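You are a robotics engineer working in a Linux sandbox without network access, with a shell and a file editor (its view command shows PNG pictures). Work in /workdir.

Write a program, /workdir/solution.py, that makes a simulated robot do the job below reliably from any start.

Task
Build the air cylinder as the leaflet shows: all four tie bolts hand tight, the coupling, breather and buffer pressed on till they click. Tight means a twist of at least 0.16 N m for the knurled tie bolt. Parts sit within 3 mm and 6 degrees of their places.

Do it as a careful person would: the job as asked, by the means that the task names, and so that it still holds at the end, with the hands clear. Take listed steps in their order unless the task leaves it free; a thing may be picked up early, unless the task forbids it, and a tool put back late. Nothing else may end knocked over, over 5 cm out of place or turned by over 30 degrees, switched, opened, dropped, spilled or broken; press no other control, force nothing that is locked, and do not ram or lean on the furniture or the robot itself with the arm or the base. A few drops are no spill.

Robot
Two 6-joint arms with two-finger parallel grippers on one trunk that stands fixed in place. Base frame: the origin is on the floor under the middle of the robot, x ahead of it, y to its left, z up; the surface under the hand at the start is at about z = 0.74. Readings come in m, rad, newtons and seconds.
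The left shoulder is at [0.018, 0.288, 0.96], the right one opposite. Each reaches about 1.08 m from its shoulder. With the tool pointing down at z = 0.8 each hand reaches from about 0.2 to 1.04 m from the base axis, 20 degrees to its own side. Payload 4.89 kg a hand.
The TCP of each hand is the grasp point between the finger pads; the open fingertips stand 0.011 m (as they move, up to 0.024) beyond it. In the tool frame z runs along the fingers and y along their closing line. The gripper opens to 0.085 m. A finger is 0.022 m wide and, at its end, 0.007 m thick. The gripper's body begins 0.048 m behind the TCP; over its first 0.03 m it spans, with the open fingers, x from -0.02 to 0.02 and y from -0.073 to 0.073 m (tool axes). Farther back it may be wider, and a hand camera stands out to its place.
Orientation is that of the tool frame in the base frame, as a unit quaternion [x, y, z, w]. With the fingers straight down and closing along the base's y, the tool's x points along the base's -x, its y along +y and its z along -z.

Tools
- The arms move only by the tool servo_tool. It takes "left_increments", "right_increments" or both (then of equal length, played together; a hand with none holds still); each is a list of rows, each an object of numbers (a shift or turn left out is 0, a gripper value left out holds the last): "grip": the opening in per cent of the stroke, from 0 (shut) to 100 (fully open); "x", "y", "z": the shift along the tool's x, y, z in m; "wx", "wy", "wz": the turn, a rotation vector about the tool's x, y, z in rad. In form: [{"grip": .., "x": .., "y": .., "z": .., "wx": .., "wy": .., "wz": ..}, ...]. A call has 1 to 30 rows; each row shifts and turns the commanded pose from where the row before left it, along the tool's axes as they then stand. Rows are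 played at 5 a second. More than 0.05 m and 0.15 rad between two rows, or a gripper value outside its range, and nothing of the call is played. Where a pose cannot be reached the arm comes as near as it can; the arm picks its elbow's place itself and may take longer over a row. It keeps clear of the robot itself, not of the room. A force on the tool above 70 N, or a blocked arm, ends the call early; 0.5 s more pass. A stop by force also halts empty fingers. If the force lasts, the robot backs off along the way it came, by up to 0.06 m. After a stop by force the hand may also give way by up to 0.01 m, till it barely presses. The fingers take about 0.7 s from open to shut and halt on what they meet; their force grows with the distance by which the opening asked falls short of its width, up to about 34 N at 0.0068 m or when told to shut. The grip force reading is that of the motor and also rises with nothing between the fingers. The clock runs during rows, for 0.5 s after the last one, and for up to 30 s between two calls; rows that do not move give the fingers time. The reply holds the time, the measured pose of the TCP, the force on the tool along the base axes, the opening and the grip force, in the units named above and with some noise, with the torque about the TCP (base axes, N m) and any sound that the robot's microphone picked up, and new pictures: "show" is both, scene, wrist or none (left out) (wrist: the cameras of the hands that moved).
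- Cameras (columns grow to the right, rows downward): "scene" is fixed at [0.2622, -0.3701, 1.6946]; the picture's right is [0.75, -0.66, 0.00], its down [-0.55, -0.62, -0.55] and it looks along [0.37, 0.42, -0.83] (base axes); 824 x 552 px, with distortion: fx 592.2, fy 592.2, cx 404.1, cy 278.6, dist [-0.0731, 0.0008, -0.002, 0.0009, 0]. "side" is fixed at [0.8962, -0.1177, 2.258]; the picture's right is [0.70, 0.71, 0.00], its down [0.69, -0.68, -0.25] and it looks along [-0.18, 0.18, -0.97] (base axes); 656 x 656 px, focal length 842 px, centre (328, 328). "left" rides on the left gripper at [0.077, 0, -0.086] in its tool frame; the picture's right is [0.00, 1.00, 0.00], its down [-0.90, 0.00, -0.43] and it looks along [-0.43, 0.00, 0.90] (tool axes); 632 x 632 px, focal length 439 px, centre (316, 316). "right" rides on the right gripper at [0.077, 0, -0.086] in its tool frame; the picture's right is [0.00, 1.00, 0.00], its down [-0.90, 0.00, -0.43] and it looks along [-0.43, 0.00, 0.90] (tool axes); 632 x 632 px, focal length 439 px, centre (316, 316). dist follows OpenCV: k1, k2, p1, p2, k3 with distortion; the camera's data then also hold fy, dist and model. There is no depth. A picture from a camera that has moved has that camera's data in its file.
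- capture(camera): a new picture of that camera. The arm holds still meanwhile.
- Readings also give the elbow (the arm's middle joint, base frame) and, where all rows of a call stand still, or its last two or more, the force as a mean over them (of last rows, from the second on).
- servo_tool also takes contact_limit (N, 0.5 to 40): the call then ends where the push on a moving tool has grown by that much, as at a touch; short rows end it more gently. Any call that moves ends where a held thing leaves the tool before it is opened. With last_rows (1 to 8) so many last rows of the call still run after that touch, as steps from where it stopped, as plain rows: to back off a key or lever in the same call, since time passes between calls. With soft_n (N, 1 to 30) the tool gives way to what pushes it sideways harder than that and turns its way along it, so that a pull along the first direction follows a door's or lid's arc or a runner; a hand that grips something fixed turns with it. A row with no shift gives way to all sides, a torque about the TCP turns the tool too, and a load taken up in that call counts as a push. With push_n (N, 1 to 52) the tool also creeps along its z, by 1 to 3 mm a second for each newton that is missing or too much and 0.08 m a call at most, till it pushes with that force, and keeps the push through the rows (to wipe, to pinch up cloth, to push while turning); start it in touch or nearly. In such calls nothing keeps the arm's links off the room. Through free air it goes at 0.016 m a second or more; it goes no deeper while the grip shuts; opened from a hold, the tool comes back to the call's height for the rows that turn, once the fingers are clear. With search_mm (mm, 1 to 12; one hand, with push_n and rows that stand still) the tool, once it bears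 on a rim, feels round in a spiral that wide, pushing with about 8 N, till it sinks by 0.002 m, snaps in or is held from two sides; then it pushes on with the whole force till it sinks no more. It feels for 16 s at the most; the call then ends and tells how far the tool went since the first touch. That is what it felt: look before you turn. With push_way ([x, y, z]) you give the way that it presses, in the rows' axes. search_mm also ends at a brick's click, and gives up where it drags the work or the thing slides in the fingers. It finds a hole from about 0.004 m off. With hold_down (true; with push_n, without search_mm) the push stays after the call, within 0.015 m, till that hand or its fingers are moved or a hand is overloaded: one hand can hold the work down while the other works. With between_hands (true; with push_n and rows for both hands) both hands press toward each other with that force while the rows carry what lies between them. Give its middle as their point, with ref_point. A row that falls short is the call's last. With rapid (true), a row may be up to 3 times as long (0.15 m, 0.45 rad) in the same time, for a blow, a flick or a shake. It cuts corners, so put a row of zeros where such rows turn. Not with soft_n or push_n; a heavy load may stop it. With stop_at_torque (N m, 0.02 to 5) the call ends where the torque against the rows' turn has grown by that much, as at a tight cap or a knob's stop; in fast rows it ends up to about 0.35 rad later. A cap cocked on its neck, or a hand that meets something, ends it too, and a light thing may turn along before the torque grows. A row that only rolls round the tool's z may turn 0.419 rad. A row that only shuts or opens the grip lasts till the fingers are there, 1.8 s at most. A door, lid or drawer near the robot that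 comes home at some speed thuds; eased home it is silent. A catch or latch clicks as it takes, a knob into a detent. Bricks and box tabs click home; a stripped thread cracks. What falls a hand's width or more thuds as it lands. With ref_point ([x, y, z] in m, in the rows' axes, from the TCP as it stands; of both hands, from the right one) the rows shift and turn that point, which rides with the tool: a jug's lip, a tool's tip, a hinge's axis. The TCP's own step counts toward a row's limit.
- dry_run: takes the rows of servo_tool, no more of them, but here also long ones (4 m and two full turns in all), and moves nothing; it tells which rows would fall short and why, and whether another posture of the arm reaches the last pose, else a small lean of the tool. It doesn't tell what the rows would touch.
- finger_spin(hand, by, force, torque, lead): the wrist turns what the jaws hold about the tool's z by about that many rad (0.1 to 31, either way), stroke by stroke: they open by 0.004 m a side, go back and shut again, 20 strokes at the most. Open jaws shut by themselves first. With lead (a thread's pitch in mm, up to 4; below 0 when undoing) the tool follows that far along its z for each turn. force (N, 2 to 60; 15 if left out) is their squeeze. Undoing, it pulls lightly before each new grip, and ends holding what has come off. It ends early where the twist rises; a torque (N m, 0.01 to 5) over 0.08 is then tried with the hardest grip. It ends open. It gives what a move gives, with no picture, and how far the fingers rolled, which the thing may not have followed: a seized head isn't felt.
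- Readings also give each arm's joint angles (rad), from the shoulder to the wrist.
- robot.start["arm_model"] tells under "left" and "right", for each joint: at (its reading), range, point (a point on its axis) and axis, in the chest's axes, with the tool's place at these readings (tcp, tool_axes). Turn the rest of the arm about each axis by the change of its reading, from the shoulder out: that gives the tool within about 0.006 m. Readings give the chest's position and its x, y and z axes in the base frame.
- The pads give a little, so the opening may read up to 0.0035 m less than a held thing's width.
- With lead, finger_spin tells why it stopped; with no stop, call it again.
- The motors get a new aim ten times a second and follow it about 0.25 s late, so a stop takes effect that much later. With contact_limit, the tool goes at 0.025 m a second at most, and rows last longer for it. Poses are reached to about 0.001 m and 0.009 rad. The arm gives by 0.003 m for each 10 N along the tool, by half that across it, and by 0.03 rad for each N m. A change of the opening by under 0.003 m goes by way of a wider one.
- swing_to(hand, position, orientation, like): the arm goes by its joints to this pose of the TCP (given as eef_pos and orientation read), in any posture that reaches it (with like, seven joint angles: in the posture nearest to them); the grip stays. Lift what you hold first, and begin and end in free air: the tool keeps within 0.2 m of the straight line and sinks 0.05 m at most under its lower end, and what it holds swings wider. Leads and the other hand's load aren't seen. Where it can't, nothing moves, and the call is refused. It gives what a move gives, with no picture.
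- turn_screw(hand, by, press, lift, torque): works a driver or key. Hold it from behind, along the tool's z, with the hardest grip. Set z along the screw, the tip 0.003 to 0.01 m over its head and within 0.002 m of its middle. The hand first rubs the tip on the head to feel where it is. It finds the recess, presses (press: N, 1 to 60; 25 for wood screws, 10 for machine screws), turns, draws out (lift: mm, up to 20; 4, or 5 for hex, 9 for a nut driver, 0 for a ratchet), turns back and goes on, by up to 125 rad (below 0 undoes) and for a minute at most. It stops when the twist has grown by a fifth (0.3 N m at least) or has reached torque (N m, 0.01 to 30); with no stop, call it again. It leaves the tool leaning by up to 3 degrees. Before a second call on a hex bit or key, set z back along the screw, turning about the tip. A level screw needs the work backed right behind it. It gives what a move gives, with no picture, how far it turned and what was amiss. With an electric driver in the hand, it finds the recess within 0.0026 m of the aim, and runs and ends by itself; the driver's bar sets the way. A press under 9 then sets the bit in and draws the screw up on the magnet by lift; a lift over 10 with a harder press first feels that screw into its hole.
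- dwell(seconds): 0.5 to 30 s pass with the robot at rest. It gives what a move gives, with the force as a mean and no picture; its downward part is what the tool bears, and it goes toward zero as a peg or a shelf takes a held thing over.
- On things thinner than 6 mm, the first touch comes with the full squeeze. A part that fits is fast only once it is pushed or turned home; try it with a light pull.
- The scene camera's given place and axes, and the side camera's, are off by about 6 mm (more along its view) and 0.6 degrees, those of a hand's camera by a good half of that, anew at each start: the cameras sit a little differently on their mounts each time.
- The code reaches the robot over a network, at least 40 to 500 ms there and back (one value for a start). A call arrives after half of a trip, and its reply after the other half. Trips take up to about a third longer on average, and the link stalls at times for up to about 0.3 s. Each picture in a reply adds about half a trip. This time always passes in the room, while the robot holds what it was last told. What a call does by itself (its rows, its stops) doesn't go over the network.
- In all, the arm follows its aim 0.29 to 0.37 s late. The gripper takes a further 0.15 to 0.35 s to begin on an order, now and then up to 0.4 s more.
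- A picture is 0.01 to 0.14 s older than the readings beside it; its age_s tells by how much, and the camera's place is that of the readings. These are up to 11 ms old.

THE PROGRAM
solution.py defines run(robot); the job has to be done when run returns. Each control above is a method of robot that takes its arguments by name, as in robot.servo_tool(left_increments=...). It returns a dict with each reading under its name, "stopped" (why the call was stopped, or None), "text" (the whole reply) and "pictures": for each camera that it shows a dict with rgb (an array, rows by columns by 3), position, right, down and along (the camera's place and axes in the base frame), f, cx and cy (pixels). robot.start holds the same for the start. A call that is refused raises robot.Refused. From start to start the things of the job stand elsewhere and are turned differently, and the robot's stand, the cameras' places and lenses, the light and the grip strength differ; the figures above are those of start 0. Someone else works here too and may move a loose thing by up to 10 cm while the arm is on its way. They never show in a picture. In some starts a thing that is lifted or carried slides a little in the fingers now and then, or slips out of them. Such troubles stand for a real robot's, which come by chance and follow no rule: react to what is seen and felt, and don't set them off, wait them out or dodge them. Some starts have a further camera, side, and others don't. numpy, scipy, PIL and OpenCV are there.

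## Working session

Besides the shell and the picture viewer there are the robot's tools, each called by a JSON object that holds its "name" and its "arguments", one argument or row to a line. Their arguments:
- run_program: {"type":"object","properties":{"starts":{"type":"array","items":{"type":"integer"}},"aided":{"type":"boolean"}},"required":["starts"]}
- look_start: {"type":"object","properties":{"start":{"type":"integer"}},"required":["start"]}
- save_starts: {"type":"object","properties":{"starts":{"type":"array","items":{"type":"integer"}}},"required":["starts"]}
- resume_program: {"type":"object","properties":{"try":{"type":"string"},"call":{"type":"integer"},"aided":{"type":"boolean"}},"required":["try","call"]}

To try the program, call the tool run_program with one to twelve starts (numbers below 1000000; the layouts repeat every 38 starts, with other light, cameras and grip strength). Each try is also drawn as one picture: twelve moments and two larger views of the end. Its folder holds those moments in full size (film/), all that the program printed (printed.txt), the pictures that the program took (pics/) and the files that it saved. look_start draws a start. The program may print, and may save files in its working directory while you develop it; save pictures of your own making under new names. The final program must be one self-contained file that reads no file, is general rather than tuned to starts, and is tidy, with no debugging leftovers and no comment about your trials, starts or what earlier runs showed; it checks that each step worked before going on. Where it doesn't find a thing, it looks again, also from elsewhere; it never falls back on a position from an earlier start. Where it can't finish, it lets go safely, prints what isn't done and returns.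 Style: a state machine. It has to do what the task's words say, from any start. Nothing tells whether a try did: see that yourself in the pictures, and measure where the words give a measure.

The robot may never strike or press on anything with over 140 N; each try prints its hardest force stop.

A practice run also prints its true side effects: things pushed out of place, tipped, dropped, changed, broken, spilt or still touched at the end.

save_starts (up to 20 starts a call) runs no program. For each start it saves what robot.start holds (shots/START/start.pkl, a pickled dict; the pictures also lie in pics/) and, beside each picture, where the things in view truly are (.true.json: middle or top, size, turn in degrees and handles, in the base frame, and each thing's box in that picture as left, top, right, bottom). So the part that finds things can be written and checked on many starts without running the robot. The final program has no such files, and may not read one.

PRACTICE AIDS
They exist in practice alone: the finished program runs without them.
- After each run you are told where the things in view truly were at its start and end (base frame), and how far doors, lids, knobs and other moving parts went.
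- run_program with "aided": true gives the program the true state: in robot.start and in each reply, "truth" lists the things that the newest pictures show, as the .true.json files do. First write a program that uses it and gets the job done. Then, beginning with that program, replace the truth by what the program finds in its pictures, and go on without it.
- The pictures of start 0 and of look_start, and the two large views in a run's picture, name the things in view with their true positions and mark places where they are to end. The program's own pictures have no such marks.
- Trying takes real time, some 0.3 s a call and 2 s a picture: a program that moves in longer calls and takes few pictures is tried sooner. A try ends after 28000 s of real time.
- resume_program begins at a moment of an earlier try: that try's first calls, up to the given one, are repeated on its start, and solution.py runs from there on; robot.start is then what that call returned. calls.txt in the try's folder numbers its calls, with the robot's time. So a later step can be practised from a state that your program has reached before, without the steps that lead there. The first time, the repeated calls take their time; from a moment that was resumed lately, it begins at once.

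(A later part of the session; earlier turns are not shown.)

```bash
cd /workdir; cat src/e_bench.py
```

```text
# ---------------------------------------------------------------- the bench

TALLEST = 118.0             # the height of the tallest part that stands free
HEADINGS = {'base': range(0, 360, 10), 'head': range(0, 360, 10), 'leaflet': range(-45, 46, 5),
            'board': range(-90, 90, 4), 'stand': range(-90, 90, 4)}
PERCHES = {'ring': ('board', 24), 'bolt': ('stand', 6)}     # the holders of parts, and how high they hold them
FALLEN = {'coupling': 93, 'barrel': 90, 'piston': 99, 'tube': 90, 'spring': 90, 'bush': 72, 'bolt': 86,
          'breather': 92, 'buffer': 90}                     # the pitch at which a part lies on its side
SHAFTS = {'bolt': ((22, 124), (5.6, 88), (5.6, 55)),        # widths and heights at which long parts can be pinched
          'piston': ((11.8, 40), (11.8, 70), (11.8, 100))}
TOP_HEAVY = {'bush': 17.4, 'coupling': 14.8}                # parts that may land on their heads, and their widths then


def resting(kind, pitch=0.0, heading=0.0, height=0.0):
    """The frame of a thing that rests over the origin, pitched over by an angle."""
    thing = Thing(kind, frame(turn=(0, 0, heading)) @ frame(turn=(0, pitch, 0)))
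    under = np.append(thing.skin.mean(axis=0)[:2], thing.bottom) if pitch else 0
    return frame((TABLE + height) * UP - under) @ thing.frame


class Relief:
    """The heights of the things on the table as a grid, with a margin round each of them."""

    ORIGIN, CELL, CELLS, MARGIN = np.array([400.0, -900.0]), 4.0, (260, 450), 16.0

    def __init__(self, points):
        self.heights = np.full(self.CELLS, TABLE)
        np.maximum.at(self.heights, self.cells(points), points[:, 2])
        width = 2 * int(self.MARGIN / self.CELL) + 1
        self.heights = cv2.dilate(self.heights, cv2.getStructuringElement(cv2.MORPH_ELLIPSE, (width, width)))

    def cells(self, points):
        cells = ((points[..., :2] - self.ORIGIN) / self.CELL).astype(int).clip(0, np.array(self.CELLS) - 1)
        return cells[..., 0], cells[..., 1]

    def lift(self, points, floor):
        """How far each set of points has to rise, or may sink, to keep the margin over all things and a floor."""
        return (self.heights[self.cells(points)].clip(floor) - points[..., 2]).max(axis=-1) + self.MARGIN


class Bench:
    """What is known to stand on the table, and looking and moving among it."""

    def __init__(self, robot):
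        self.arms = Arm(robot, 'left'), Arm(robot, 'right')
        self.things = []
        self.area = np.array([[540.0, -500.0], [1250.0, 500.0]])
        self.failed_grips = []

    def partner(self, arm):
        return self.arms[arm is self.arms[0]]

    def nearest_arm(self, point):
        return min(self.arms, key=lambda arm: norm(point - arm.shoulder))

    def look(self, arm):
        reply = arm.servo([{}], show='wrist')
        return View(reply['pictures'][arm.side], arm, self.arms)

    def measure_table(self, views):
        """Finds how far the table top is seen to reach to the front and to the sides."""
        maps = [likeness(view.image, 'table') for view in views]
        top, count = TopView.average(views, maps, [], TABLE)
        table = (top > 0.5) & (count > 0.5)
        column, row = ((np.array([850, 0]) - TopView.ORIGIN) / TopView.CELL).astype(int)
        rows = table[:, column - 110:column + 110].mean(axis=1) > 0.15
        columns = table[row - 180:row + 180].mean(axis=0) > 0.15
        rows[[0, -1]] = columns[0] = False
        self.area[:, 1] = TopView.CELL * np.array([-rows[row::-1].argmin(), rows[row:].argmin()])
        self.area[0, 0] = 850 - TopView.CELL * columns[column::-1].argmin()
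        for arm, edge in zip(self.arms, self.area[::-1, 1]):
            arm.side_room = max(arm.side_room, abs(edge) + 35)

    @staticmethod
    def nearest_views(views, spot):
        near = [view for view in views if view.inside(view.project(spot), -30)]
        return sorted(near, key=lambda view: norm(view.frame[:3, 3] - spot))[:6]

    def follow(self, thing, views, doubt, least=SEEN):
        """Moves a resting thing to where the views show it nearby, if they do. Tells how well they do."""
        before, axes = thing.frame, frame(thing.middle, (0, 0, bearing(thing.frame[:3, 2])))
        if lying(before):
            spread = (doubt, doubt, 0.3, 0, 1, 100 * doubt / np.ptp(thing.corners @ before[:3, 2]))
        else:
            spread = (doubt, doubt, 0, 0, 0, min(doubt, 4) * (thing.kind in HEADINGS))
        score = fit(thing, self.nearest_views(views, thing.middle), self.things, spread, axes)
        if score < least:
            thing.frame = before
        return score

    def gone(self, thing, view):
        """Tells whether a view that ought to show a thing plainly does not."""
        others = [other for other in self.things if other is not thing]
        return (view.inside(view.project(thing.corners), 20).all() and view.scale(thing.middle) > 0.9
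                and len(view.filling(thing, others)) > 80
                and fit(Thing(thing.kind, thing.frame), [view], others, (2, 2, 0, 0, 0, 0)) < SEEN / 2)

    def exposed(self, thing, views):
        """Tells whether at least half of a thing would show in one of the views."""
        return any(view.inside(view.project(thing.middle))
                   and len(view.filling(thing, self.things)) > len(view.filling(thing, [])) / 2 for view in views)

    def search(self, kind, views, pitch=0.0, height=0.0, area=None, count=5):
        """Things of a kind that the views show resting in one way, apart from the known ones, as (score, thing)."""
        headings = HEADINGS.get(kind, range(0, 360, 6 if kind in SHAFTS else 15) if pitch % 180 else [0])
        rests = [resting(kind, pitch, heading, height) for heading in headings]
        area = self.area if area is None else area
        if np.ptp(area, axis=0).max() < 300:
            views = self.nearest_views(views, np.append(area.mean(axis=0), TABLE + height))
        doubt = 7 if kind == 'piston' else 3 + 0.12 * np.ptp(SHAPES[kind][0].corners[:, 2])
        found = []
        for strength, frames in guesses(kind, rests, views, self.things, area, count):
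            things = [Thing(kind, place) for place in frames]
            if pitch % 180:
                near = self.nearest_views(views, things[0].middle)[:3]
                things.sort(key=lambda thing: -filling(thing, near, self.things))
            scores = [self.follow(thing, views, doubt, HINT) for thing in things[:4]]
            best = things[np.argmax(scores)]
            found.append((max(max(scores) * self.plausibility(best), SEEN * strength), best))
        return sorted((entry for entry in found if entry[0] > HINT), key=lambda entry: -entry[0])

    def candidates(self, kind, views, thorough, area=None):
        """Things of a kind that the views show as they were laid out or, if thorough, also as they may have fallen."""
        area = self.area if area is None else area
        _, perch = PERCHES.get(kind, (None, 0))
        ways = [(0, perch, area)]
        if thorough and any(step.kind == kind for step in STEPS):
            levels = [(0, area)]
            for thing in self.things:
                for solid in thing.solids:
                    if thing.kind in ('base', 'board', 'stand', 'head') and solid.radius > 21.5:
                        corners = apply(thing.frame, solid.corners)
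                        patch = np.array([corners.min(axis=0), corners.max(axis=0)])
                        levels.append((patch[1, 2] - TABLE, (patch[:, :2] + [[-15], [15]]).clip(*area)))
            pitches = {FALLEN[kind]} if kind == 'bolt' else {0, FALLEN.get(kind, 0), 180 * (kind in TOP_HEAVY)}
            ways += [(pitch, height, patch) for pitch in pitches for height, patch in levels
                     if (pitch, height) != (0, perch) and np.ptp(patch, axis=0).min() > 10]
        found = []
        for pitch, height, patch in ways:
            count = 2 if np.ptp(patch, axis=0).min() < 300 else 3 if kind in HEADINGS else 6
            found += self.search(kind, views, pitch, height, patch, count)
        return [(score, thing) for score, thing in found
                if self.exposed(thing if score > SEEN else Thing(kind, thing.frame, thing.solids[:1]), views)]

    def plausibility(self, thing, shift=(0, 0, 0)):
        """1 for a thing that has room at its place or beside it, and the less the deeper it reaches into others."""
        holder = PERCHES.get(thing.kind, (None, 0))[0] if lean(thing.frame) < 8 else None
        moved = Thing(thing.kind, frame(shift) @ thing.frame)
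        depths = [max(other.depth(moved.skin), moved.depth(other.skin)) for other in self.things
                  if other is not thing and other.kind != holder and norm(other.middle - thing.middle) < 400]
        return float(np.interp(max([TABLE - thing.bottom, *depths]), (3, 7), (1, 0.3)))

    def untangle(self, score, seed, views):
        """Tries a candidate in all attitudes about its most striking solid, and gives any that is clearly better."""
        length = norm(seed.corners - seed.middle, axis=1).max()
        count = int(np.clip(length ** 2 / 50, 50, 300))
        turns = [(137.5 * i, np.degrees(np.arccos(1 - (2 * i + 1) / count)), 37 * i) for i in range(count)]
        things = [Thing(seed.kind, frame(seed.middle, turn) @ frame(-seed.solids[0].middle))
                  for turn in Rotation.from_euler('ZYZ', turns, degrees=True).as_matrix() if score < SURE or length < 60]
        found = [(0, thing) for thing in (Thing(seed.kind, seed.frame), *things) if thing.bottom > TABLE - 35]
        near = [other for other in self.things if norm(other.middle - seed.middle) < 250]
        for doubt, keep in ((4, 8), (2.5, 3), (1, 1)):
            spread = np.repeat((doubt, 20 * doubt / np.sqrt(count)), 3)
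            found = [(fit(thing, views, near, spread, frame(thing.middle)) * self.plausibility(thing), thing)
                     for _, thing in found]
            found = sorted(found, key=lambda entry: -entry[0])[:keep]
        merit, best = found[0]
        best.frame = frame(max(0, TABLE - best.bottom) * UP) @ best.frame
        return (merit, best) if merit > score + 0.06 else (score, seed)

    def obstacles(self, ignored, hand=None):
        """Points on all things but one, and on an arm's open hand."""
        things = [thing for thing in self.things if thing is not ignored]
        if hand:
            things.append(hand_thing(hand.frame, STROKE))
        return np.vstack([np.zeros((0, 3)), *(thing.skin for thing in things)])

    def routes(self, arm, goal, step):
        """Straight and bowed paths to a pose. An empty hand passes over all loose parts; a held part stays low."""
        relief = Relief(self.obstacles(arm.held))
        aside = np.cross(UP, (goal - arm.aim)[:3])
        aside /= max(norm(aside), 200)
        for *bows, hanging in itertools.product((0, 70, -70, 140, -140), (0, 70, -70, 140, -140), (False, True)):
            corners = np.linspace(arm.aim, goal, 6)[[0, 1, 4, 5]]
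            corners[1:3, :3] += np.outer(bows, aside)
            if hanging:
                corners[1:3, 3:] = (arm.aim[3], 0, 0), (goal[3], 0, 0)
            poses = arm.between(corners, step)
            least = np.where(norm((poses - goal)[:, :2], axis=1) < 120, goal[2], 0) if arm.held else poses[:, 2].copy()
            for _ in range(25):
                lift = relief.lift(arm.body(poses), TABLE if arm.held else TABLE + TALLEST)
                poses[:, 2] = maximum_filter1d(poses[:, 2] + lift, 3).clip(least)
                beyond = ~arm.reaches(poses, spare=1)
                beyond[:4] &= arm.reaches(arm.aim, spare=-1)
                if not beyond.any():
                    yield np.array([arm.aim, *poses, goal])
                    break
                inward = (600, arm.sign * 250) - poses[beyond, :2]
                poses[beyond, :2] += 6 * inward / norm(inward, axis=1, keepdims=True)

    def route(self, arm, goal, step):
        """A path that keeps off the other hand. With a part in the fingers, the lowest that keeps off the edges."""
        def risk(path):
            margins = np.minimum(path[:, :2] - self.area[0], self.area[1] - path[:, :2]).min(axis=1)
            drops = path[:, 2] - path[0, 2] + np.interp(margins, (30, 70, 220), (600, 200, 70))
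            return arm.lengths(path) @ (drops[1:] + drops[:-1]).clip(40)

        def room(poses):
            return min(arm.clearance(pose, arm.gap, other, arm.held)[0] for pose in poses)

        other = hand_thing(self.partner(arm).frame, STROKE).skin
        paths = self.routes(arm, goal, step)
        for path in sorted(paths, key=risk) if arm.held else paths:
            if room(arm.between(path, 25)) > min(12, room([arm.aim, goal]) - 2):
                return path[1:]
        raise Trouble(f'the {arm.side} arm has no clear way')

    def travel(self, arm, goal, ease=True):
        step = 26 if arm.held else 40
        arrived = arm.move(*self.route(arm, np.array(goal, float), step), step=step, ease=ease)
        arm.check_hold()
        if not arrived:
            raise Trouble(f'the {arm.side} arm was stopped on its way')

    def park(self, arm):
        if norm(arm.aim - arm.rest) > 20:
            self.travel(arm, arm.rest, ease=False)

    def make_way(self, arm):
        """Parks the other arm; if this one is in its way, this one first."""
        try:
            self.park(self.partner(arm))
        except Trouble:
            self.park(arm)
            self.park(self.partner(arm))

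    def park_all(self):
        for arm in sorted(self.arms, key=lambda each: -each.pose[2]):
            if not arm.held:
                self.park(arm)

    def view_poses(self, arm, target, azimuth, elevation, distance, part=None):
        """Clear poses from which an arm's camera sees a point on a part or on the cylinder, nearest the wish first."""
        changes = np.array(list(itertools.product(range(-70, 71, 10), range(-30, 31, 6), (-30, 0, 30, 70, 120, 200))))
        changes = changes[np.argsort(norm(changes / (14, 8, 45), axis=1), kind='stable')]
        azimuths, elevations, distances = (changes + (azimuth, elevation, distance)).T
        sight = np.degrees(np.arccos(arm.mount[2, 2]))
        poses = np.zeros((len(changes), 6))
        poses[:, 3], poses[:, 4] = azimuths, 90 - sight - elevations
        cameras = tool_frame(poses) @ arm.mount
        eyes = target - cameras[:, :3, 2] * distances[:, None]
        poses[:, :3] = eyes - cameras[:, :3, 3]
        usable = arm.reaches(poses, spare=6) & (elevations > 14) & (elevations < 95)
        obstacles = self.obstacles(None, self.partner(arm))
        afar = self.obstacles(part, self.partner(arm)) - target
        afar = afar[norm(afar, axis=1) > 35 if part else norm(afar[:, :2], axis=1) > 70]
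        for pose, eye in zip(poses[usable], eyes[usable]):
            line = eye - target
            nearest = np.outer((afar @ line / (line @ line)).clip(0, 1), line)
            if norm(afar - nearest, axis=1).min() > 14 and all(
                    arm.clearance(raised(pose, height), STROKE, obstacles).min() > 25 for height in (0, 60, 120, 180)):
                yield pose

    def look_at(self, arm, target, azimuth, elevation, distance, part=None):
        """Takes a picture of a point; the azimuth is that of the line of sight."""
        if arm.gap < STROKE - 5:
            arm.grip(STROKE)
        wish = arm, target, azimuth, elevation, distance
        pose = next(itertools.chain(self.view_poses(*wish, part), self.view_poses(*wish)), None)
        if pose is None:
            raise Trouble(f'the {arm.side} camera has no view')
        self.travel(arm, pose)
        return self.look(arm)


# ---------------------------------------------------------------- planning a grip

AZIMUTHS = np.arange(-210.0, 211.0, 10.0)
RELEASE = 4.0       # how much wider than a part the fingers open to let it go


@dataclass(eq=False)
class Grip:
    """A way to hold a part: the point at a height on its axis lies at a point between the pads."""

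    width: float
    height: float
    point: tuple            # in the tool's axes, from the middle of the fingertips
    tilt: float             # of the hand from the part's axis; with a turn, from the vertical
    awkwardness: float
    hold: float = 0.0       # height of the fingertips over the part's foot
    turn: float = None      # of the hand from the heading of a part that stays on its side
    opening: float = 10.0   # how much wider than the part the fingers open to take it
    roll: float = 0.0
    skew: float = 0.0       # by how much the closing fingers swivel the part

    @classmethod
    def over_end(cls, width, tilt, hold, room=np.inf, opening=10.0):
        """From the part's top. For a part on its side, the fingertips go no more than some room below its axis."""
        inset = min(0.35 * abs(tilt), 6, room / np.cos(np.radians(tilt)) - 11)
        height = hold + (11 - inset) * np.sin(np.radians(abs(tilt)))
        awkwardness = abs(tilt) * (3 if 0 < hold < 1 else 1)
        return cls(width, height, (np.sign(tilt) * inset, 0, 0), tilt, awkwardness, hold, opening=opening)

    def worse(self, awkwardness):
        return replace(self, awkwardness=self.awkwardness + awkwardness)

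    def like(self, other):
        return (self.width, self.turn) == (other.width, other.turn) and abs(self.tilt - other.tilt) < 10

    def azimuths(self, place):
        return bearing(place[:3, 2]) + (self.turn or 0) + np.arange(-360, 361, 180) if lying(place) else AZIMUTHS

    def poses(self, place, azimuths):
        """The hand's poses for the part at a place."""
        azimuths = np.asarray(azimuths, float)
        axis = place[:3, 2] if self.turn is None else UP
        ahead = axis[0] * np.cos(np.radians(azimuths)) + axis[1] * np.sin(np.radians(azimuths))
        poses = np.zeros((*azimuths.shape, 6))
        poses[..., 3], poses[..., 4] = azimuths, wrap(self.tilt - np.degrees(np.arctan2(ahead, axis[2])))
        poses[..., 5] = self.roll
        offsets = tool_frame(poses)[..., :3, :3] @ (self.point + fingertip(self.width) * UP)
        poses[..., :3] = apply(place, (0, 0, self.height)) - offsets
        return poses

    def costs(self, arm, place, azimuths, rise, extra, obstacles):
        """How tight it is to come down on a part at each azimuth; infinite where the hand can't."""
        poses = self.poses(place, azimuths)
        costs = np.full(len(poses), np.inf)
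        for index in np.flatnonzero(arm.reaches(poses) & arm.reaches(raised(poses, rise))):
            pose, lowest = poses[index], lowest_tip(poses[index], self.width)
            near = obstacles[obstacles[:, 2] > lowest - 0.3]
            rooms = [arm.clearance(raised(pose, up), self.width + extra, near) for up in (0, 25, 55)]
            room, height = np.min(rooms, axis=0)
            if room > 0.8 and min(height, lowest - TABLE) > 0.4:
                costs[index] = 60 / min(room, 15)
        return costs


def upright_grips(step, part):
    """The grips with which a part that stands or lies can be held upright."""
    if lying(part.frame):
        room = apply(part.frame, (0, 0, step.waist + 8))[2] - part.bottom - 1.5
        return [Grip.over_end(step.width, tilt, step.waist, room) for tilt in (30, 35, 40, 45, -45, 52, -52, 60, -60)]
    hold = max(step.hold, 0.7) if part.foot[2] < TABLE + 22 else step.hold
    return [Grip.over_end(step.width, tilt, hold, opening=16) for tilt in range(0, 56, 5)] + [
        Grip.over_end(step.width, tilt, hold, opening=6).worse(50) for tilt in range(0, 46, 15)]


def laying_grips(step, part):
    """The grips with which a part that lies or stands on its head can be laid down somewhere else."""
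    length = np.ptp(part.corners @ part.frame[:3, 2])
    if inverted(part.frame):
        width, room = TOP_HEAVY.get(step.kind, step.width), np.ptp(part.corners[:, 0]) / 2 - 1.5
        grips = [Grip.over_end(width, tilt, 0, room) for tilt in (30, 35, 40, 45, -45)]
        return [replace(grip, tilt=grip.tilt + 180, height=0.67 * length - grip.height) for grip in grips]
    holds = [(width, height, 0, 0) for width, height in SHAFTS.get(step.kind, [(step.width, 0.7 * length)])]
    if length < 60:
        holds += [(length, length / 2, 90, offset) for offset in (-4, 4)]
    grips, laid = [], Thing(step.kind, resting(step.kind, FALLEN[step.kind]))
    for hold, tilt, roll, skew in itertools.product(holds, (0, 15, -15, 30, -30, 42), (0, 15, -15), (0, 25, -25)):
        width, height, turn, offset = hold
        opening = 18 if skew else 8
        sine, cosine = np.sin(np.radians(tilt)), np.cos(np.radians(tilt))
        room = min(11, *(apply(thing.frame, (0, 0, height))[2] - thing.bottom - 1.3 for thing in (part, laid)))
        room -= ((width + opening) / 2 + 7.5) * np.sin(np.radians(abs(roll)))
        if room > 3 + 3 * abs(sine) and not (roll and turn):
            point = (-offset, 0, (abs(sine) * 11 + sine * offset - room) / cosine)
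            awkwardness = abs(tilt) + turn / 4 + 2 * abs(roll) + 2 * abs(skew) + 6 * max(0, 6 - room)
            grips.append(Grip(width, height, point, tilt, awkwardness, 0, turn, opening, roll, skew))
    return grips


@dataclass
class Transfer:
    """A plan for taking a part to its seat, or to a spot on the table from where it can go on."""

    arm: Arm
    grip: Grip
    pick_azimuth: float
    place_azimuth: float
    goal: np.ndarray
    final: bool


def plan_transfer(bench, step, part, obstacles, grips, places, final=False):
    """Chooses the arm, the grip and the azimuths for taking a part to the first of some places that it can get to."""
    @functools.cache
    def picking(grip, arm):
        starts, away = grip.azimuths(part.frame) + grip.skew, part.foot - arm.shoulder
        costs = grip.costs(arm, part.frame, starts, 65, grip.opening, obstacles)
        return grip.awkwardness + costs + 0.03 * np.abs(starts - bearing(away)) + 0.01 * norm(away)

    grips = [grip.worse(25 * sum(map(grip.like, bench.failed_grips))) for grip in grips]
    options = list(itertools.product(sorted(grips, key=lambda grip: grip.awkwardness), bench.arms))
    if all(np.isinf(picking(*option)).all() for option in options):
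        return None
    best, least = None, np.inf
    for place in places:
        axis = 2 if lying(place) else 1
        turn = wrap(bearing(place[:3, axis]) - bearing(part.frame[:3, axis]))
        for grip, arm in options:
            if grip.awkwardness > least or picking(grip, arm).min() >= least:
                continue
            starts, ends = grip.azimuths(part.frame), grip.azimuths(place) + turn % 10 * (step.kind == 'head')
            goal = frame((0, 0, final * max(0, step.floor - grip.hold - step.seat))) @ place
            rise = TABLE + step.gates[0][0] + 22 - goal[2, 3] if final else 65
            placing = grip.costs(arm, goal, ends, rise, RELEASE if final else grip.opening, obstacles)
            costs = picking(grip, arm)[:, None] + placing + 0.06 * np.abs(ends + arm.sign * 20)
            if step.kind == 'head' or grip.turn is not None:
                costs[np.abs(wrap(ends - starts[:, None] - turn)) > (1 if grip.turn is None else 90)] = np.inf
            if costs.min() < least:
                pick, put = np.unravel_index(costs.argmin(), costs.shape)
                best, least = Transfer(arm, grip, starts[pick] + grip.skew, ends[put], goal, final), costs.min()
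        if best:
            break
    return best


def free_spots(bench, part, obstacles):
    """A few roomy spots on the table, near a part and well within reach."""
    spots = lattice((bench.area[0, 0] + 75, -400), (900, 400), 15)
    merits = np.minimum(cKDTree(obstacles[:, :2]).query(spots)[0], 90) - 0.05 * np.abs(spots[:, 1])
    merits -= 0.04 * norm(spots - part.middle[:2], axis=1) + 0.2 * (bench.area[0, 0] + 200 - spots[:, 0]).clip(0)
    for _ in range(8):
        spot = spots[merits.argmax()]
        merits[norm(spots - spot, axis=1) < 70] = -np.inf
        yield frame((*spot, 0))


def plan_next_transfer(bench, step, part, seat):
    """Plans to take a part straight to its seat, else to stand it on a free spot, else to lay it down handily."""
    obstacles = bench.obstacles(part)
    spots = list(free_spots(bench, part, obstacles))

    def onward(thing):
        plan = functools.partial(plan_transfer, bench, step, thing, obstacles, upright_grips(step, thing))
        if step.kind == 'bolt':
            return plan([seat], final=True)
        turns = (0, 60, -60, 120, -120) if step.kind == 'head' else [0]
        direct = None if lying(thing.frame) else plan([seat], final=True)
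        return direct or plan(spot @ resting(step.kind, 0, turn) for spot in spots for turn in turns)

    def handy_places():
        for spot, heading in itertools.product(spots, (110, -110, 70, -70, 140, -140, 180, 40, -40)):
            laid = Thing(step.kind, spot @ resting(step.kind, FALLEN[step.kind], heading))
            if cKDTree(laid.skin).query(obstacles, distance_upper_bound=25)[0].min() > 20 and onward(laid):
                yield spot @ resting(step.kind, 88, heading) if inverted(part.frame) else laid.frame

    transfer = None if inverted(part.frame) else onward(part)
    if transfer is None and lean(part.frame) > 35 and step.kind in FALLEN:
        transfer = plan_transfer(bench, step, part, obstacles, laying_grips(step, part), handy_places())
    return transfer


def plan_push(bench, part):
    """Plans to push a part toward more room with the shut fingertips: the arm, and its first and last pose."""
    skin, obstacles = part.skin, bench.obstacles(part)
    tree, centre = cKDTree(obstacles[obstacles[:, 2] > part.bottom + 1]), (skin.min(axis=0) + skin.max(axis=0)) / 2

    def room(shift):
        return tree.query(skin + shift, distance_upper_bound=40)[0].min(initial=40)

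    def slides(shift):
        return all(bench.plausibility(part, share * shift) > 0.95 for share in (0.2, 0.4, 0.7, 1))

    def clear(arm, pose, points):
        points = points[points[:, 2] > lowest_tip(pose, 0) - 0.5]
        return all(arm.clearance(raised(pose, up), 0, points).min() > 1.2 for up in (0, 12, 30, 55))

    shifts = Rotation.from_rotvec(np.outer(range(0, 360, 15), UP), degrees=True).apply((45, 0, 0))
    shifts = sorted(filter(slides, shifts), key=lambda shift: 0.4 * abs(centre[0] + shift[0] - 820) - room(shift))
    spots = [centre + along * part.frame[:3, 2] for along in ((0, 30, -30, -50) if part.kind in SHAFTS else [0])]
    levels = part.bottom + 1.5, max(part.top - 6, part.bottom + 2)
    for shift, level, tilt, turn, spot, arm in itertools.product(
            shifts, levels, (0, 20, 35, 50), (0, 180, 90, -90, 45, -45, 135, -135), spots, bench.arms):
        pose = np.array([0, 0, 0, wrap(bearing(shift) + turn), tilt, 0])
        pose[:3] = spot - apply(tool_frame(pose), (11 * np.sign(tilt), 0, fingertip(0)))
        pose, way = raised(pose, level - lowest_tip(pose, 0)), np.r_[shift, 0, 0, 0]
        starts = pose - np.outer(np.arange(0.15, 1.3, 0.04), way) if arm.reaches(pose) else ()
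        for start in itertools.islice((start for start in starts if clear(arm, start + 0.03 * way, skin)), 1):
            poses = np.linspace(start, start + way, 4)
            reached = arm.reaches(np.vstack([poses, raised(poses, 65)])).all()
            if reached and all(clear(arm, each, obstacles) for each in poses):
                return arm, poses[0], poses[-1]
    return None


def plan_turning(bench, step, place):
    """The arm, the grip and the range of azimuths for turning a bolt in long strokes."""
    for tilt in range(0, 41, 4):
        grip = Grip.over_end(step.width, tilt, step.hold)
        arm = bench.nearest_arm(place[:3, 3])
        azimuths = AZIMUTHS + round(bearing(place[:3, 3] - arm.shoulder))
        fine = np.r_[False, arm.reaches(raised(grip.poses(place, azimuths), 25)), False]
        middle = len(fine) // 2
        last, first = middle + fine[middle:].argmin() - 2, middle - fine[middle::-1].argmin()
        if last - first >= 11:
            return arm, grip, azimuths[last], azimuths[first]
    raise Trouble('a tie bolt is out of reach')
```

```bash
cd /workdir; cat src/f_job.py
```

```text
# ---------------------------------------------------------------- the job

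TIGHT = 0.26        # N m to which the tie bolts are turned
FREE_TURNS = 3.4    # turns that a tie bolt runs down before its collar nears the head
PATIENCE = 14       # setbacks at one step after which the job is given up
REVERSIBLE = ('barrel', 'tube', 'spring', 'ring', 'buffer')     # parts whose ends have the same outline
STOCK = ('leaflet', 'stand', 'board', 'ring', 'head', 'barrel', 'tube', 'coupling', 'bolt', 'bush', 'breather',
         'piston', 'buffer', 'spring')      # things that are easily mistaken come after their lookalikes


class Job:
    """The state machine. Each state is a method that returns the next state."""

    def __init__(self, robot):
        self.robot = robot
        self.bench = Bench(robot)
        self.views = []
        self.base = None
        self.built = {}
        self.run_in = Counter()
        self.tight = self.pressed = self.certain = False
        self.step = self.part = self.plan = self.origin = None
        self.setbacks = Counter()
        self.letdowns = []

    def run(self):
        state = self.survey
        while state:
            try:
                state = state()
            except (Trouble, self.robot.Refused, ValueError) as trouble:
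                print(f'Setback: {trouble}')
                self.setbacks[self.step] += 1
                if self.setbacks[self.step] > PATIENCE + 3:
                    state = self.report
                else:
                    state = self.after_slip if isinstance(trouble, Slip) else self.recover

    # ---- helpers

    @property
    def arm(self):
        return self.plan.arm

    @property
    def loose(self):
        return [thing for thing in self.bench.things if thing not in (self.base, *self.built.values())]

    def host(self, kind):
        return next(thing for thing in (self.base, *self.built.values()) if thing.kind == kind)

    def place_on(self, host, height):
        """The frame of the step's part at a height, in line with its place on a host."""
        return frame((*apply(host.frame, (*self.step.at, 0))[:2], TABLE + height), self.base.frame[:3, :3])

    @property
    def seat(self):
        return self.place_on(self.base, self.step.seat)

    def locate_base(self, views):
        """Follows the base, with all that is built on it, to where the views show it. Tells how far that is."""
        bench, before = self.bench, self.base.frame
        score = fit(self.base, views, bench.things, (2, 2, 0, 0, 0, 1))
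        if score < SURE:
            everything, bench.things = bench.things, self.loose
            rivals = [(merit - 0.05, rival.frame) for merit, rival in bench.search('base', views, count=3)]
            bench.things = everything
            score, self.base.frame = max([(score, self.base.frame), *rivals], key=lambda entry: entry[0])
        if score < 0.8 * SEEN:
            self.base.frame = before
            raise Trouble('the base is not in sight')
        for thing in self.built.values():
            thing.frame = self.base.frame @ inv(before) @ thing.frame
        return norm(self.base.foot - before[:3, 3])

    def likeliest(self, kind, views, thorough, area=None):
        """The candidates for a kind of thing, best first. Spots that have let the hand down count for less."""
        def merit(entry):
            score, thing = entry
            letdowns = sum(old.kind == kind and norm(old.middle - thing.middle) < 20 for old in self.letdowns)
            return score * (0.9 if score > SURE else 0.6) ** letdowns * (0.87 if lying(thing.frame) else 1)

        return sorted(self.bench.candidates(kind, views, thorough, area), key=merit, reverse=True)

    def enlist(self, kind, least):
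        """Searches the survey's pictures for the missing things of a kind and adds them to the bench."""
        def known():
            return [thing for thing in self.bench.things if thing.kind == kind]

        count = len(BOLTS) if kind == 'bolt' else 1
        for score, thing in self.likeliest(kind, self.views, any(self.setbacks.values())) if len(known()) < count else ():
            if score > least and len(known()) < count and all(norm(thing.middle - twin.middle) > 18 for twin in known()):
                self.bench.things.append(thing)
                least = SEEN

    def lose_part(self, why):
        self.bench.things = [thing for thing in self.bench.things if thing is not self.part]
        self.letdowns.append(self.part)
        raise Trouble(f'the {self.part.kind} {why}')

    def measure_hold(self, views):
        """Measures how the part sits in the fingers, allowing for a slide."""
        arm, part = self.arm, self.part
        arm.check_hold()
        pads = arm.frame @ frame((0, 0, fingertip(arm.gap) - 6))
        spin = 1.0 * (part.kind == 'head')
        fit_either(part, views, self.bench.things, (0.5, 0.3, 0.5, 0.5, 1, spin), (3, 0.3, 5, 0.5, 6, 3 * spin), pads)
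        arm.in_hand = inv(arm.frame) @ part.frame

    def seated(self, views):
        """Tells whether the views show the part in its place."""
        self.locate_base(views)
        self.part.frame = self.seat
        score = fit(self.part, views, self.bench.things, (0.7, 0.7, 1.5, 0.5, 0.5, 2 * (self.step.kind == 'head')))
        error = inv(self.seat) @ self.part.frame
        return score > 0.8 * SEEN and norm(error[:3, 3]) < 2.6 and lean(error) < 4 and abs(bearing(error[:3, 0])) < 5

    # ---- states: finding things

    def survey(self):
        """Looks the table over from both hands, going no farther out than the table is seen to reach."""
        bench = self.bench
        self.views = []
        turn = 25 * (self.setbacks[self.step] % 3 - 1) * (self.setbacks[self.step] > 1)

        def visit(arm, stations):
            arm.grip(STROKE)
            for x, y in stations:
                bench.travel(arm, (x + turn, arm.sign * y, 1040, turn, (x - 790) / 13, 0))
                self.views.append(bench.look(arm))

        for arm in bench.arms:
            bench.make_way(arm)
            visit(arm, ((660, 300), (660, 100), (850, 100), (850, 300)))
        for arm, edge in zip(bench.arms[::-1], bench.area):
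            out = 300
            bench.measure_table(self.views)
            while abs(edge[1]) - out > 250 and out < 600:
                out = min(abs(edge[1]) - 120, out + 220)
                visit(arm, ((850, out), (660, out)))
                bench.measure_table(self.views)
            bench.park(arm)
        return self.take_stock if self.base else self.calibrate

    def calibrate(self):
        """Finds the base and uses it to measure how the cameras sit on the hands."""
        bench = self.bench
        bench.things = []
        found = bench.search('base', self.views, count=3)
        if not found or found[0][0] < SEEN:
            raise Trouble('the base is not in sight')
        base = found[0][1]
        bench.things = [base]
        target = apply(base.frame, (0, 0, 20))
        views = [view for view in self.views if view.inside(view.project(target), 60)]
        for arm in bench.arms:
            for turn, elevation in ((-80, 58), (0, 45), (0, 88), (80, 58)):
                poses = bench.view_poses(arm, target, bearing(target - arm.shoulder) + turn, elevation, 260)
                for pose in itertools.islice((pose for pose in poses if pose[2] > TABLE + 170), 1):
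                    bench.travel(arm, pose)
                    views.append(bench.look(arm))
            bench.park(arm)
        if calibrate(base, views, []) < SEEN:
            raise Trouble('the views of the base do not agree')
        self.base = base
        return self.take_stock

    def take_stock(self):
        """Checks the known things against the survey's pictures and searches them for the rest."""
        bench = self.bench
        self.locate_base(bench.nearest_views(self.views, self.base.foot))
        for thing in self.loose:
            if bench.follow(thing, self.views, 2) < SURE:
                bench.things.remove(thing)
        for kind in STOCK:
            self.enlist(kind, SEEN)
        if self.step:
            self.enlist(self.step.kind, HINT)
        return self.choose

    def choose(self):
        """Takes up the leaflet's next step."""
        self.step = next((step for step in STEPS if step not in self.built), None)
        if self.step is None or self.setbacks[self.step] > PATIENCE:
            return self.withdraw
        if BOLTS[-1] in self.built and not self.tight:
            return self.run_down
        parts = [thing for thing in self.loose if thing.kind == self.step.kind]
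        if not parts:
            raise Trouble(f'the {self.step.kind} is not in sight')
        self.part = min(parts, key=lambda thing: (not lying(thing.frame), norm(thing.foot - self.base.foot)))
        return self.inspect

    def inspect(self):
        """Looks from a safe height at how the part rests and whether the things round it are still there."""
        bench, kind, spot = self.bench, self.step.kind, self.part.middle
        arm = bench.nearest_arm(spot)
        bench.make_way(arm)
        azimuth = bearing(spot - arm.shoulder)
        views = [bench.look_at(arm, spot, azimuth, 68, 330, self.part)]
        for thing in self.loose:
            if thing is not self.part and bench.gone(thing, views[0]):
                bench.things.remove(thing)
                raise Trouble(f'the {thing.kind} is no longer where it was')
        self.certain = bench.follow(self.part, views, 2) > 0.9 * SURE and norm(self.part.middle - spot) < 4
        if not self.certain or lean(self.part.frame) > 3 or self.setbacks[self.step]:
            views += [bench.look_at(arm, spot, azimuth + turn, 48, 230, self.part) for turn in (-60, 60)]
            bench.things.remove(self.part)
            found = self.likeliest(kind, views, True, spot[:2] + np.array([[-100], [100]])) + [(0, self.part)]
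            score, part = bench.untangle(*found[0], views)
            if score < SURE:
                score, part = bench.untangle(score, part, views)
            if score < SEEN:
                self.lose_part('is no longer where it was')
            self.part, self.certain = part, score > 0.9 * SURE
            bench.things.append(part)
            if norm(part.middle - spot) > 40:
                self.setbacks[self.step] += 1
                return self.choose
        if kind in REVERSIBLE and (self.part.frame[0, 2] > 0 if lying(self.part.frame) else inverted(self.part.frame)):
            self.part.turn_over()
        if kind == 'head':
            turn_to_vent(self.part, views)
        elif kind == 'buffer':
            turn_to_socket(self.part, views, bench.things)
        return self.approach

    # ---- states: moving a part

    def approach(self):
        """Plans where the part goes and brings the open hand over it."""
        bench = self.bench
        plan = plan_next_transfer(bench, self.step, self.part, self.seat)
        if plan is None:
            return self.push
        self.plan = plan
        bench.make_way(self.arm)
        self.arm.grip(plan.grip.width + plan.grip.opening)
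        bench.travel(self.arm, raised(plan.grip.poses(self.part.frame, plan.pick_azimuth), 50))
        return self.grasp

    def push(self):
        """Pushes a part that the fingers can't get round into the open."""
        bench, part = self.bench, self.part
        plan = self.certain and plan_push(bench, part)
        if not plan:
            self.lose_part('cannot be gripped where it is')
        arm, start, end = plan
        bench.make_way(arm)
        arm.grip(0)
        bench.travel(arm, raised(start, 55))
        if arm.lower(start, 3) < 3:
            arm.move(arm.aim + end - start, step=3, ease=False, contact_limit=5)
            part.frame = frame((arm.aim - start)[:3] * (1, 1, 0)) @ part.frame
            arm.move(arm.aim + (start - end) / 15, step=3, ease=False)
        arm.rise(55)
        bench.park(arm)
        self.setbacks[self.step] += 1
        return self.choose

    def grasp(self):
        """Comes down round the part, looking before and after, grips it and lifts it."""
        bench, arm, part, plan = self.bench, self.arm, self.part, self.plan

        def aim(doubt):
            if bench.follow(part, [bench.look(arm)], doubt) < (SEEN / 2 if lying(part.frame) else SEEN):
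                self.lose_part('is not under the hand')
            if lying(part.frame):
                azimuths = plan.grip.azimuths(part.frame) + plan.grip.skew
                plan.pick_azimuth = azimuths[np.abs(azimuths - plan.pick_azimuth).argmin()]
            return plan.grip.poses(part.frame, plan.pick_azimuth)

        def give_up(why):
            bench.failed_grips.append(plan.grip)
            self.lose_part(why)

        pose = aim(2.5)
        arm.move(raised(pose, 35), step=10)
        if arm.lower(pose) > 2:
            give_up('is blocked')
        arm.settle(aim(1))
        arm.grip(plan.grip.width + 4)
        arm.grip(0)
        if abs(arm.gap - plan.grip.width) > 3.5:
            give_up('is not between the fingers')
        self.origin, self.pressed = part.frame, False
        arm.take(part, plan.grip.height)
        arm.rise(50 if part.kind == 'bolt' and not lying(part.frame) else 12, step=4)
        if lying(part.frame) and norm((part.skin - self.base.foot)[:, :2], axis=1).min() < 65:
            outward = (arm.aim[:3] - self.base.foot) * (1, 1, 0)
            arm.move(raised(arm.aim, 10) + np.r_[35 * outward / norm(outward), 0, 0, 0], step=4, contact_limit=4)
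        return self.carry if plan.final else self.set_down

    def set_down(self):
        """Sets the part down gently, to take it anew."""
        bench, arm, plan = self.bench, self.arm, self.plan
        like = plan.grip.poses(plan.goal, plan.place_azimuth)
        bench.travel(arm, raised(like, 50))
        self.measure_hold([bench.look(arm)])
        pose = like if plan.grip.turn else arm.pose_for(plan.goal, like)
        arm.settle(raised(pose, 48))
        arm.lower(raised(pose, -0.5), 3)
        arm.grip(plan.grip.width + RELEASE)
        arm.held, self.part.frame = None, plan.goal
        arm.grip(plan.grip.width + plan.grip.opening)
        arm.rise(50)
        self.setbacks[self.step] += 1
        return self.choose

    def carry(self):
        height, host = self.step.gates[0]
        like = self.plan.grip.poses(self.plan.goal, self.plan.place_azimuth)
        self.bench.travel(self.arm, self.arm.pose_for(self.place_on(self.host(host), height + 18), like))
        return self.insert

    # ---- states: fitting a part

    def insert(self):
        """Lines the part up under both cameras and lowers it through each of its gates."""
        bench, arm, step = self.bench, self.arm, self.step
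        watcher = bench.partner(arm)
        target = self.place_on(self.base, 0.6 * step.gates[0][0] + max(25, 0.4 * step.hold))[:3, 3]
        sides = sorted(wrap(arm.aim[3] + np.array([-120, -60, 60, 120])), key=lambda side: abs(side + watcher.sign * 45))
        side_view = bench.look_at(watcher, target, sides[0], 24, 250)
        depths = [height + 5 for height, _ in step.gates[1:]] + [step.seat]
        for (height, kind), depth in zip(step.gates, depths):
            host = self.host(kind)
            for attempt in range(4):
                views, side_view = [side_view or bench.look(watcher), bench.look(arm)], None
                if self.locate_base(views) > 8:
                    raise Trouble('the base has moved')
                if host is not self.base:
                    fit(host, views, bench.things, (0.4, 0.4, 0, 0, 0, kind == 'head'))
                self.measure_hold(views)
                over = arm.pose_for(self.place_on(host, height + 2), arm.aim)
                arm.settle(over)
                short = arm.lower(raised(over, max(depth - height - 2, TABLE + step.floor - lowest_tip(over, step.width))))
                if short < (7.5 if step.clicks and not step.floor else 1.5):
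                    break
                arm.move(raised(over, 3), step=4)
            else:
                raise Trouble(f'the {step.kind} does not go in')
        return self.push_home if step.clicks and not step.floor else self.release

    def push_home(self):
        self.arm.push_to_click()
        self.pressed = True
        return self.release

    def release(self):
        arm = self.arm
        arm.grip(self.step.width + RELEASE)
        arm.held, self.part.frame = None, self.seat
        self.bench.failed_grips.clear()
        arm.rise(max(thing.top for thing in (self.part, *self.built.values())) + 35 - arm.aim[2])
        return self.press if self.step.clicks and not arm.clicked else self.verify

    def press(self):
        """Presses on the part's top with the shut fingertips till it clicks."""
        arm = self.arm
        arm.grip(0)
        arm.lower(raised(arm.aim, self.part.top + fingertip(0) - arm.aim[2]), 3)
        arm.push_to_click()
        self.pressed = True
        arm.rise(25)
        return self.verify

    def verify(self):
        """Checks under both cameras that the part sits in its place."""
        self.arm.grip(STROKE)
        if not self.seated([self.bench.look(arm) for arm in self.bench.arms]):
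            return self.examine
        self.built[self.step] = self.part
        return self.choose

    # ---- states: setbacks

    def examine(self):
        """Looks at the part's place from more sides. A part that sits there badly is taken and fitted anew."""
        bench, part = self.bench, self.part
        part.frame = self.seat
        views = []
        for arm in bench.arms:
            bench.park_all()
            azimuth = bearing(part.middle - arm.shoulder)
            views += [bench.look_at(arm, part.middle, azimuth - arm.sign * turn, elevation, 250)
                      for turn, elevation in ((0, 78), (40, 40))]
        unpressed = self.step.clicks and not self.pressed
        if self.seated(views) and not unpressed:
            self.built[self.step] = part
            return self.choose
        part.frame = frame(3 * UP) @ self.seat
        if fit(part, views, bench.things, (3, 3, 4, 4, 4, 5 * (part.kind == 'head'))) < SEEN:
            self.lose_part('is not in its place')
        self.setbacks[self.step] += 1
        self.certain = False
        if unpressed and norm((part.foot - self.seat[:3, 3])[:2]) < 2.5 and lean(part.frame) < 8:
            bench.make_way(self.arm)
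            bench.travel(self.arm, raised(self.plan.grip.poses(self.plan.goal, self.plan.place_azimuth), 40))
            return self.press
        return self.approach if self.setbacks[self.step] <= PATIENCE else self.withdraw

    def after_slip(self):
        """A part that slipped out over its place may have fallen into it; any other is searched for."""
        if self.plan.final and norm((self.part.foot - self.seat[:3, 3])[:2]) < 25:
            self.arm.grip(self.step.width + RELEASE)
            return self.examine
        self.bench.things.remove(self.part)
        return self.recover

    def recover(self):
        """Backs the hands off. A held part gets one more try and is then put back; else the table is looked over."""
        bench, setbacks = self.bench, self.setbacks[self.step]
        for arm in sorted(bench.arms, key=lambda each: -each.pose[2]):
            if not arm.held:
                arm.grip(arm.gap + 8)
            if arm.pose[2] < TABLE + 200:
                arm.rise(25, step=4)
        bench.park_all()
        if not (self.plan and self.arm.held):
            return self.survey if setbacks <= PATIENCE else self.withdraw
        if self.plan.final and setbacks % 2 and setbacks <= PATIENCE:
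            return self.carry
        self.plan = replace(self.plan, place_azimuth=self.plan.pick_azimuth, goal=self.origin, final=False)
        return self.set_down

    # ---- states: the tie bolts

    def turn_bolt(self, step, angle, torque, firmly):
        """Turns a bolt in by an angle, stroke by stroke. Tells how far it went before the torque was reached."""
        bolt = self.built[step]
        place = frame((*bolt.middle[:2], TABLE + step.seat))
        arm, grip, start, end = plan_turning(self.bench, step, place)
        self.bench.make_way(arm)
        arm.grip(step.width + 9)
        if firmly:
            start = min(start, (start + end) / 2 + 90)
        self.bench.travel(arm, raised(grip.poses(place, start), 25))
        fit(bolt, [self.bench.look(arm)], self.bench.things, (2, 2, 0, 0, 0, 0))
        place = frame((*bolt.middle[:2], TABLE + step.seat))
        if not arm.move(grip.poses(place, start), step=5, contact_limit=6):
            raise Trouble('the fingers do not get round a tie bolt')

        def sweep(to, stride, **options):
            azimuths = np.linspace(arm.aim[3], to, int(abs(to - arm.aim[3]) / stride) + 2)
            return arm.play(np.vstack([arm.aim, grip.poses(place, azimuths)]), **options)

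        fast = 8 if grip.tilt else 23
        turned, free = 0.0, True
        for stroke in range(int(angle / (start - end)) + 2):
            if not free or turned > angle - 5:
                break
            if stroke:
                sweep(start, fast)
            arm.settle(grip.poses(place, start))
            arm.grip(0 if firmly else step.width - 3)
            free = sweep(max(end, start - angle + turned), 3 if firmly else fast, stop_at_torque=torque)
            turned += start - arm.pose[3]
            arm.grip(step.width + 9)
        self.run_in[step] += turned
        bolt.frame = frame((0, 0, -min(self.run_in[step] / 360, 4))) @ place
        arm.move(raised(arm.aim, 25), step=10, ease=False)
        return np.inf if free else turned

    def run_down(self):
        """Runs all four bolts most of the way down, so that the head is not pulled askew."""
        for step in BOLTS:
            if self.run_in[step] < 360 * FREE_TURNS - 20:
                self.turn_bolt(step, 360 * FREE_TURNS - self.run_in[step], 0.12, firmly=False)
        return self.tighten

    def tighten(self):
        """Tightens the bolts crosswise, round after round, till none of them gives any more."""
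        for _ in range(6):
            turned = [self.turn_bolt(step, 250, TIGHT, firmly=True) for step in BOLTS]
            if max(turned) < 20:
                self.tight = True
                return self.choose
        raise Trouble('the tie bolts do not get tight')

    # ---- states: ending

    def withdraw(self):
        self.bench.park_all()
        return self.report

    def report(self):
        missing = [f'fitting the {step.kind}' for step in STEPS if step not in self.built]
        if not self.tight:
            missing.append('tightening the tie bolts')
        print('Not done: ' + ', '.join(missing) if missing else 'The air cylinder is built.')


def run(robot):
    Job(robot).run()
```

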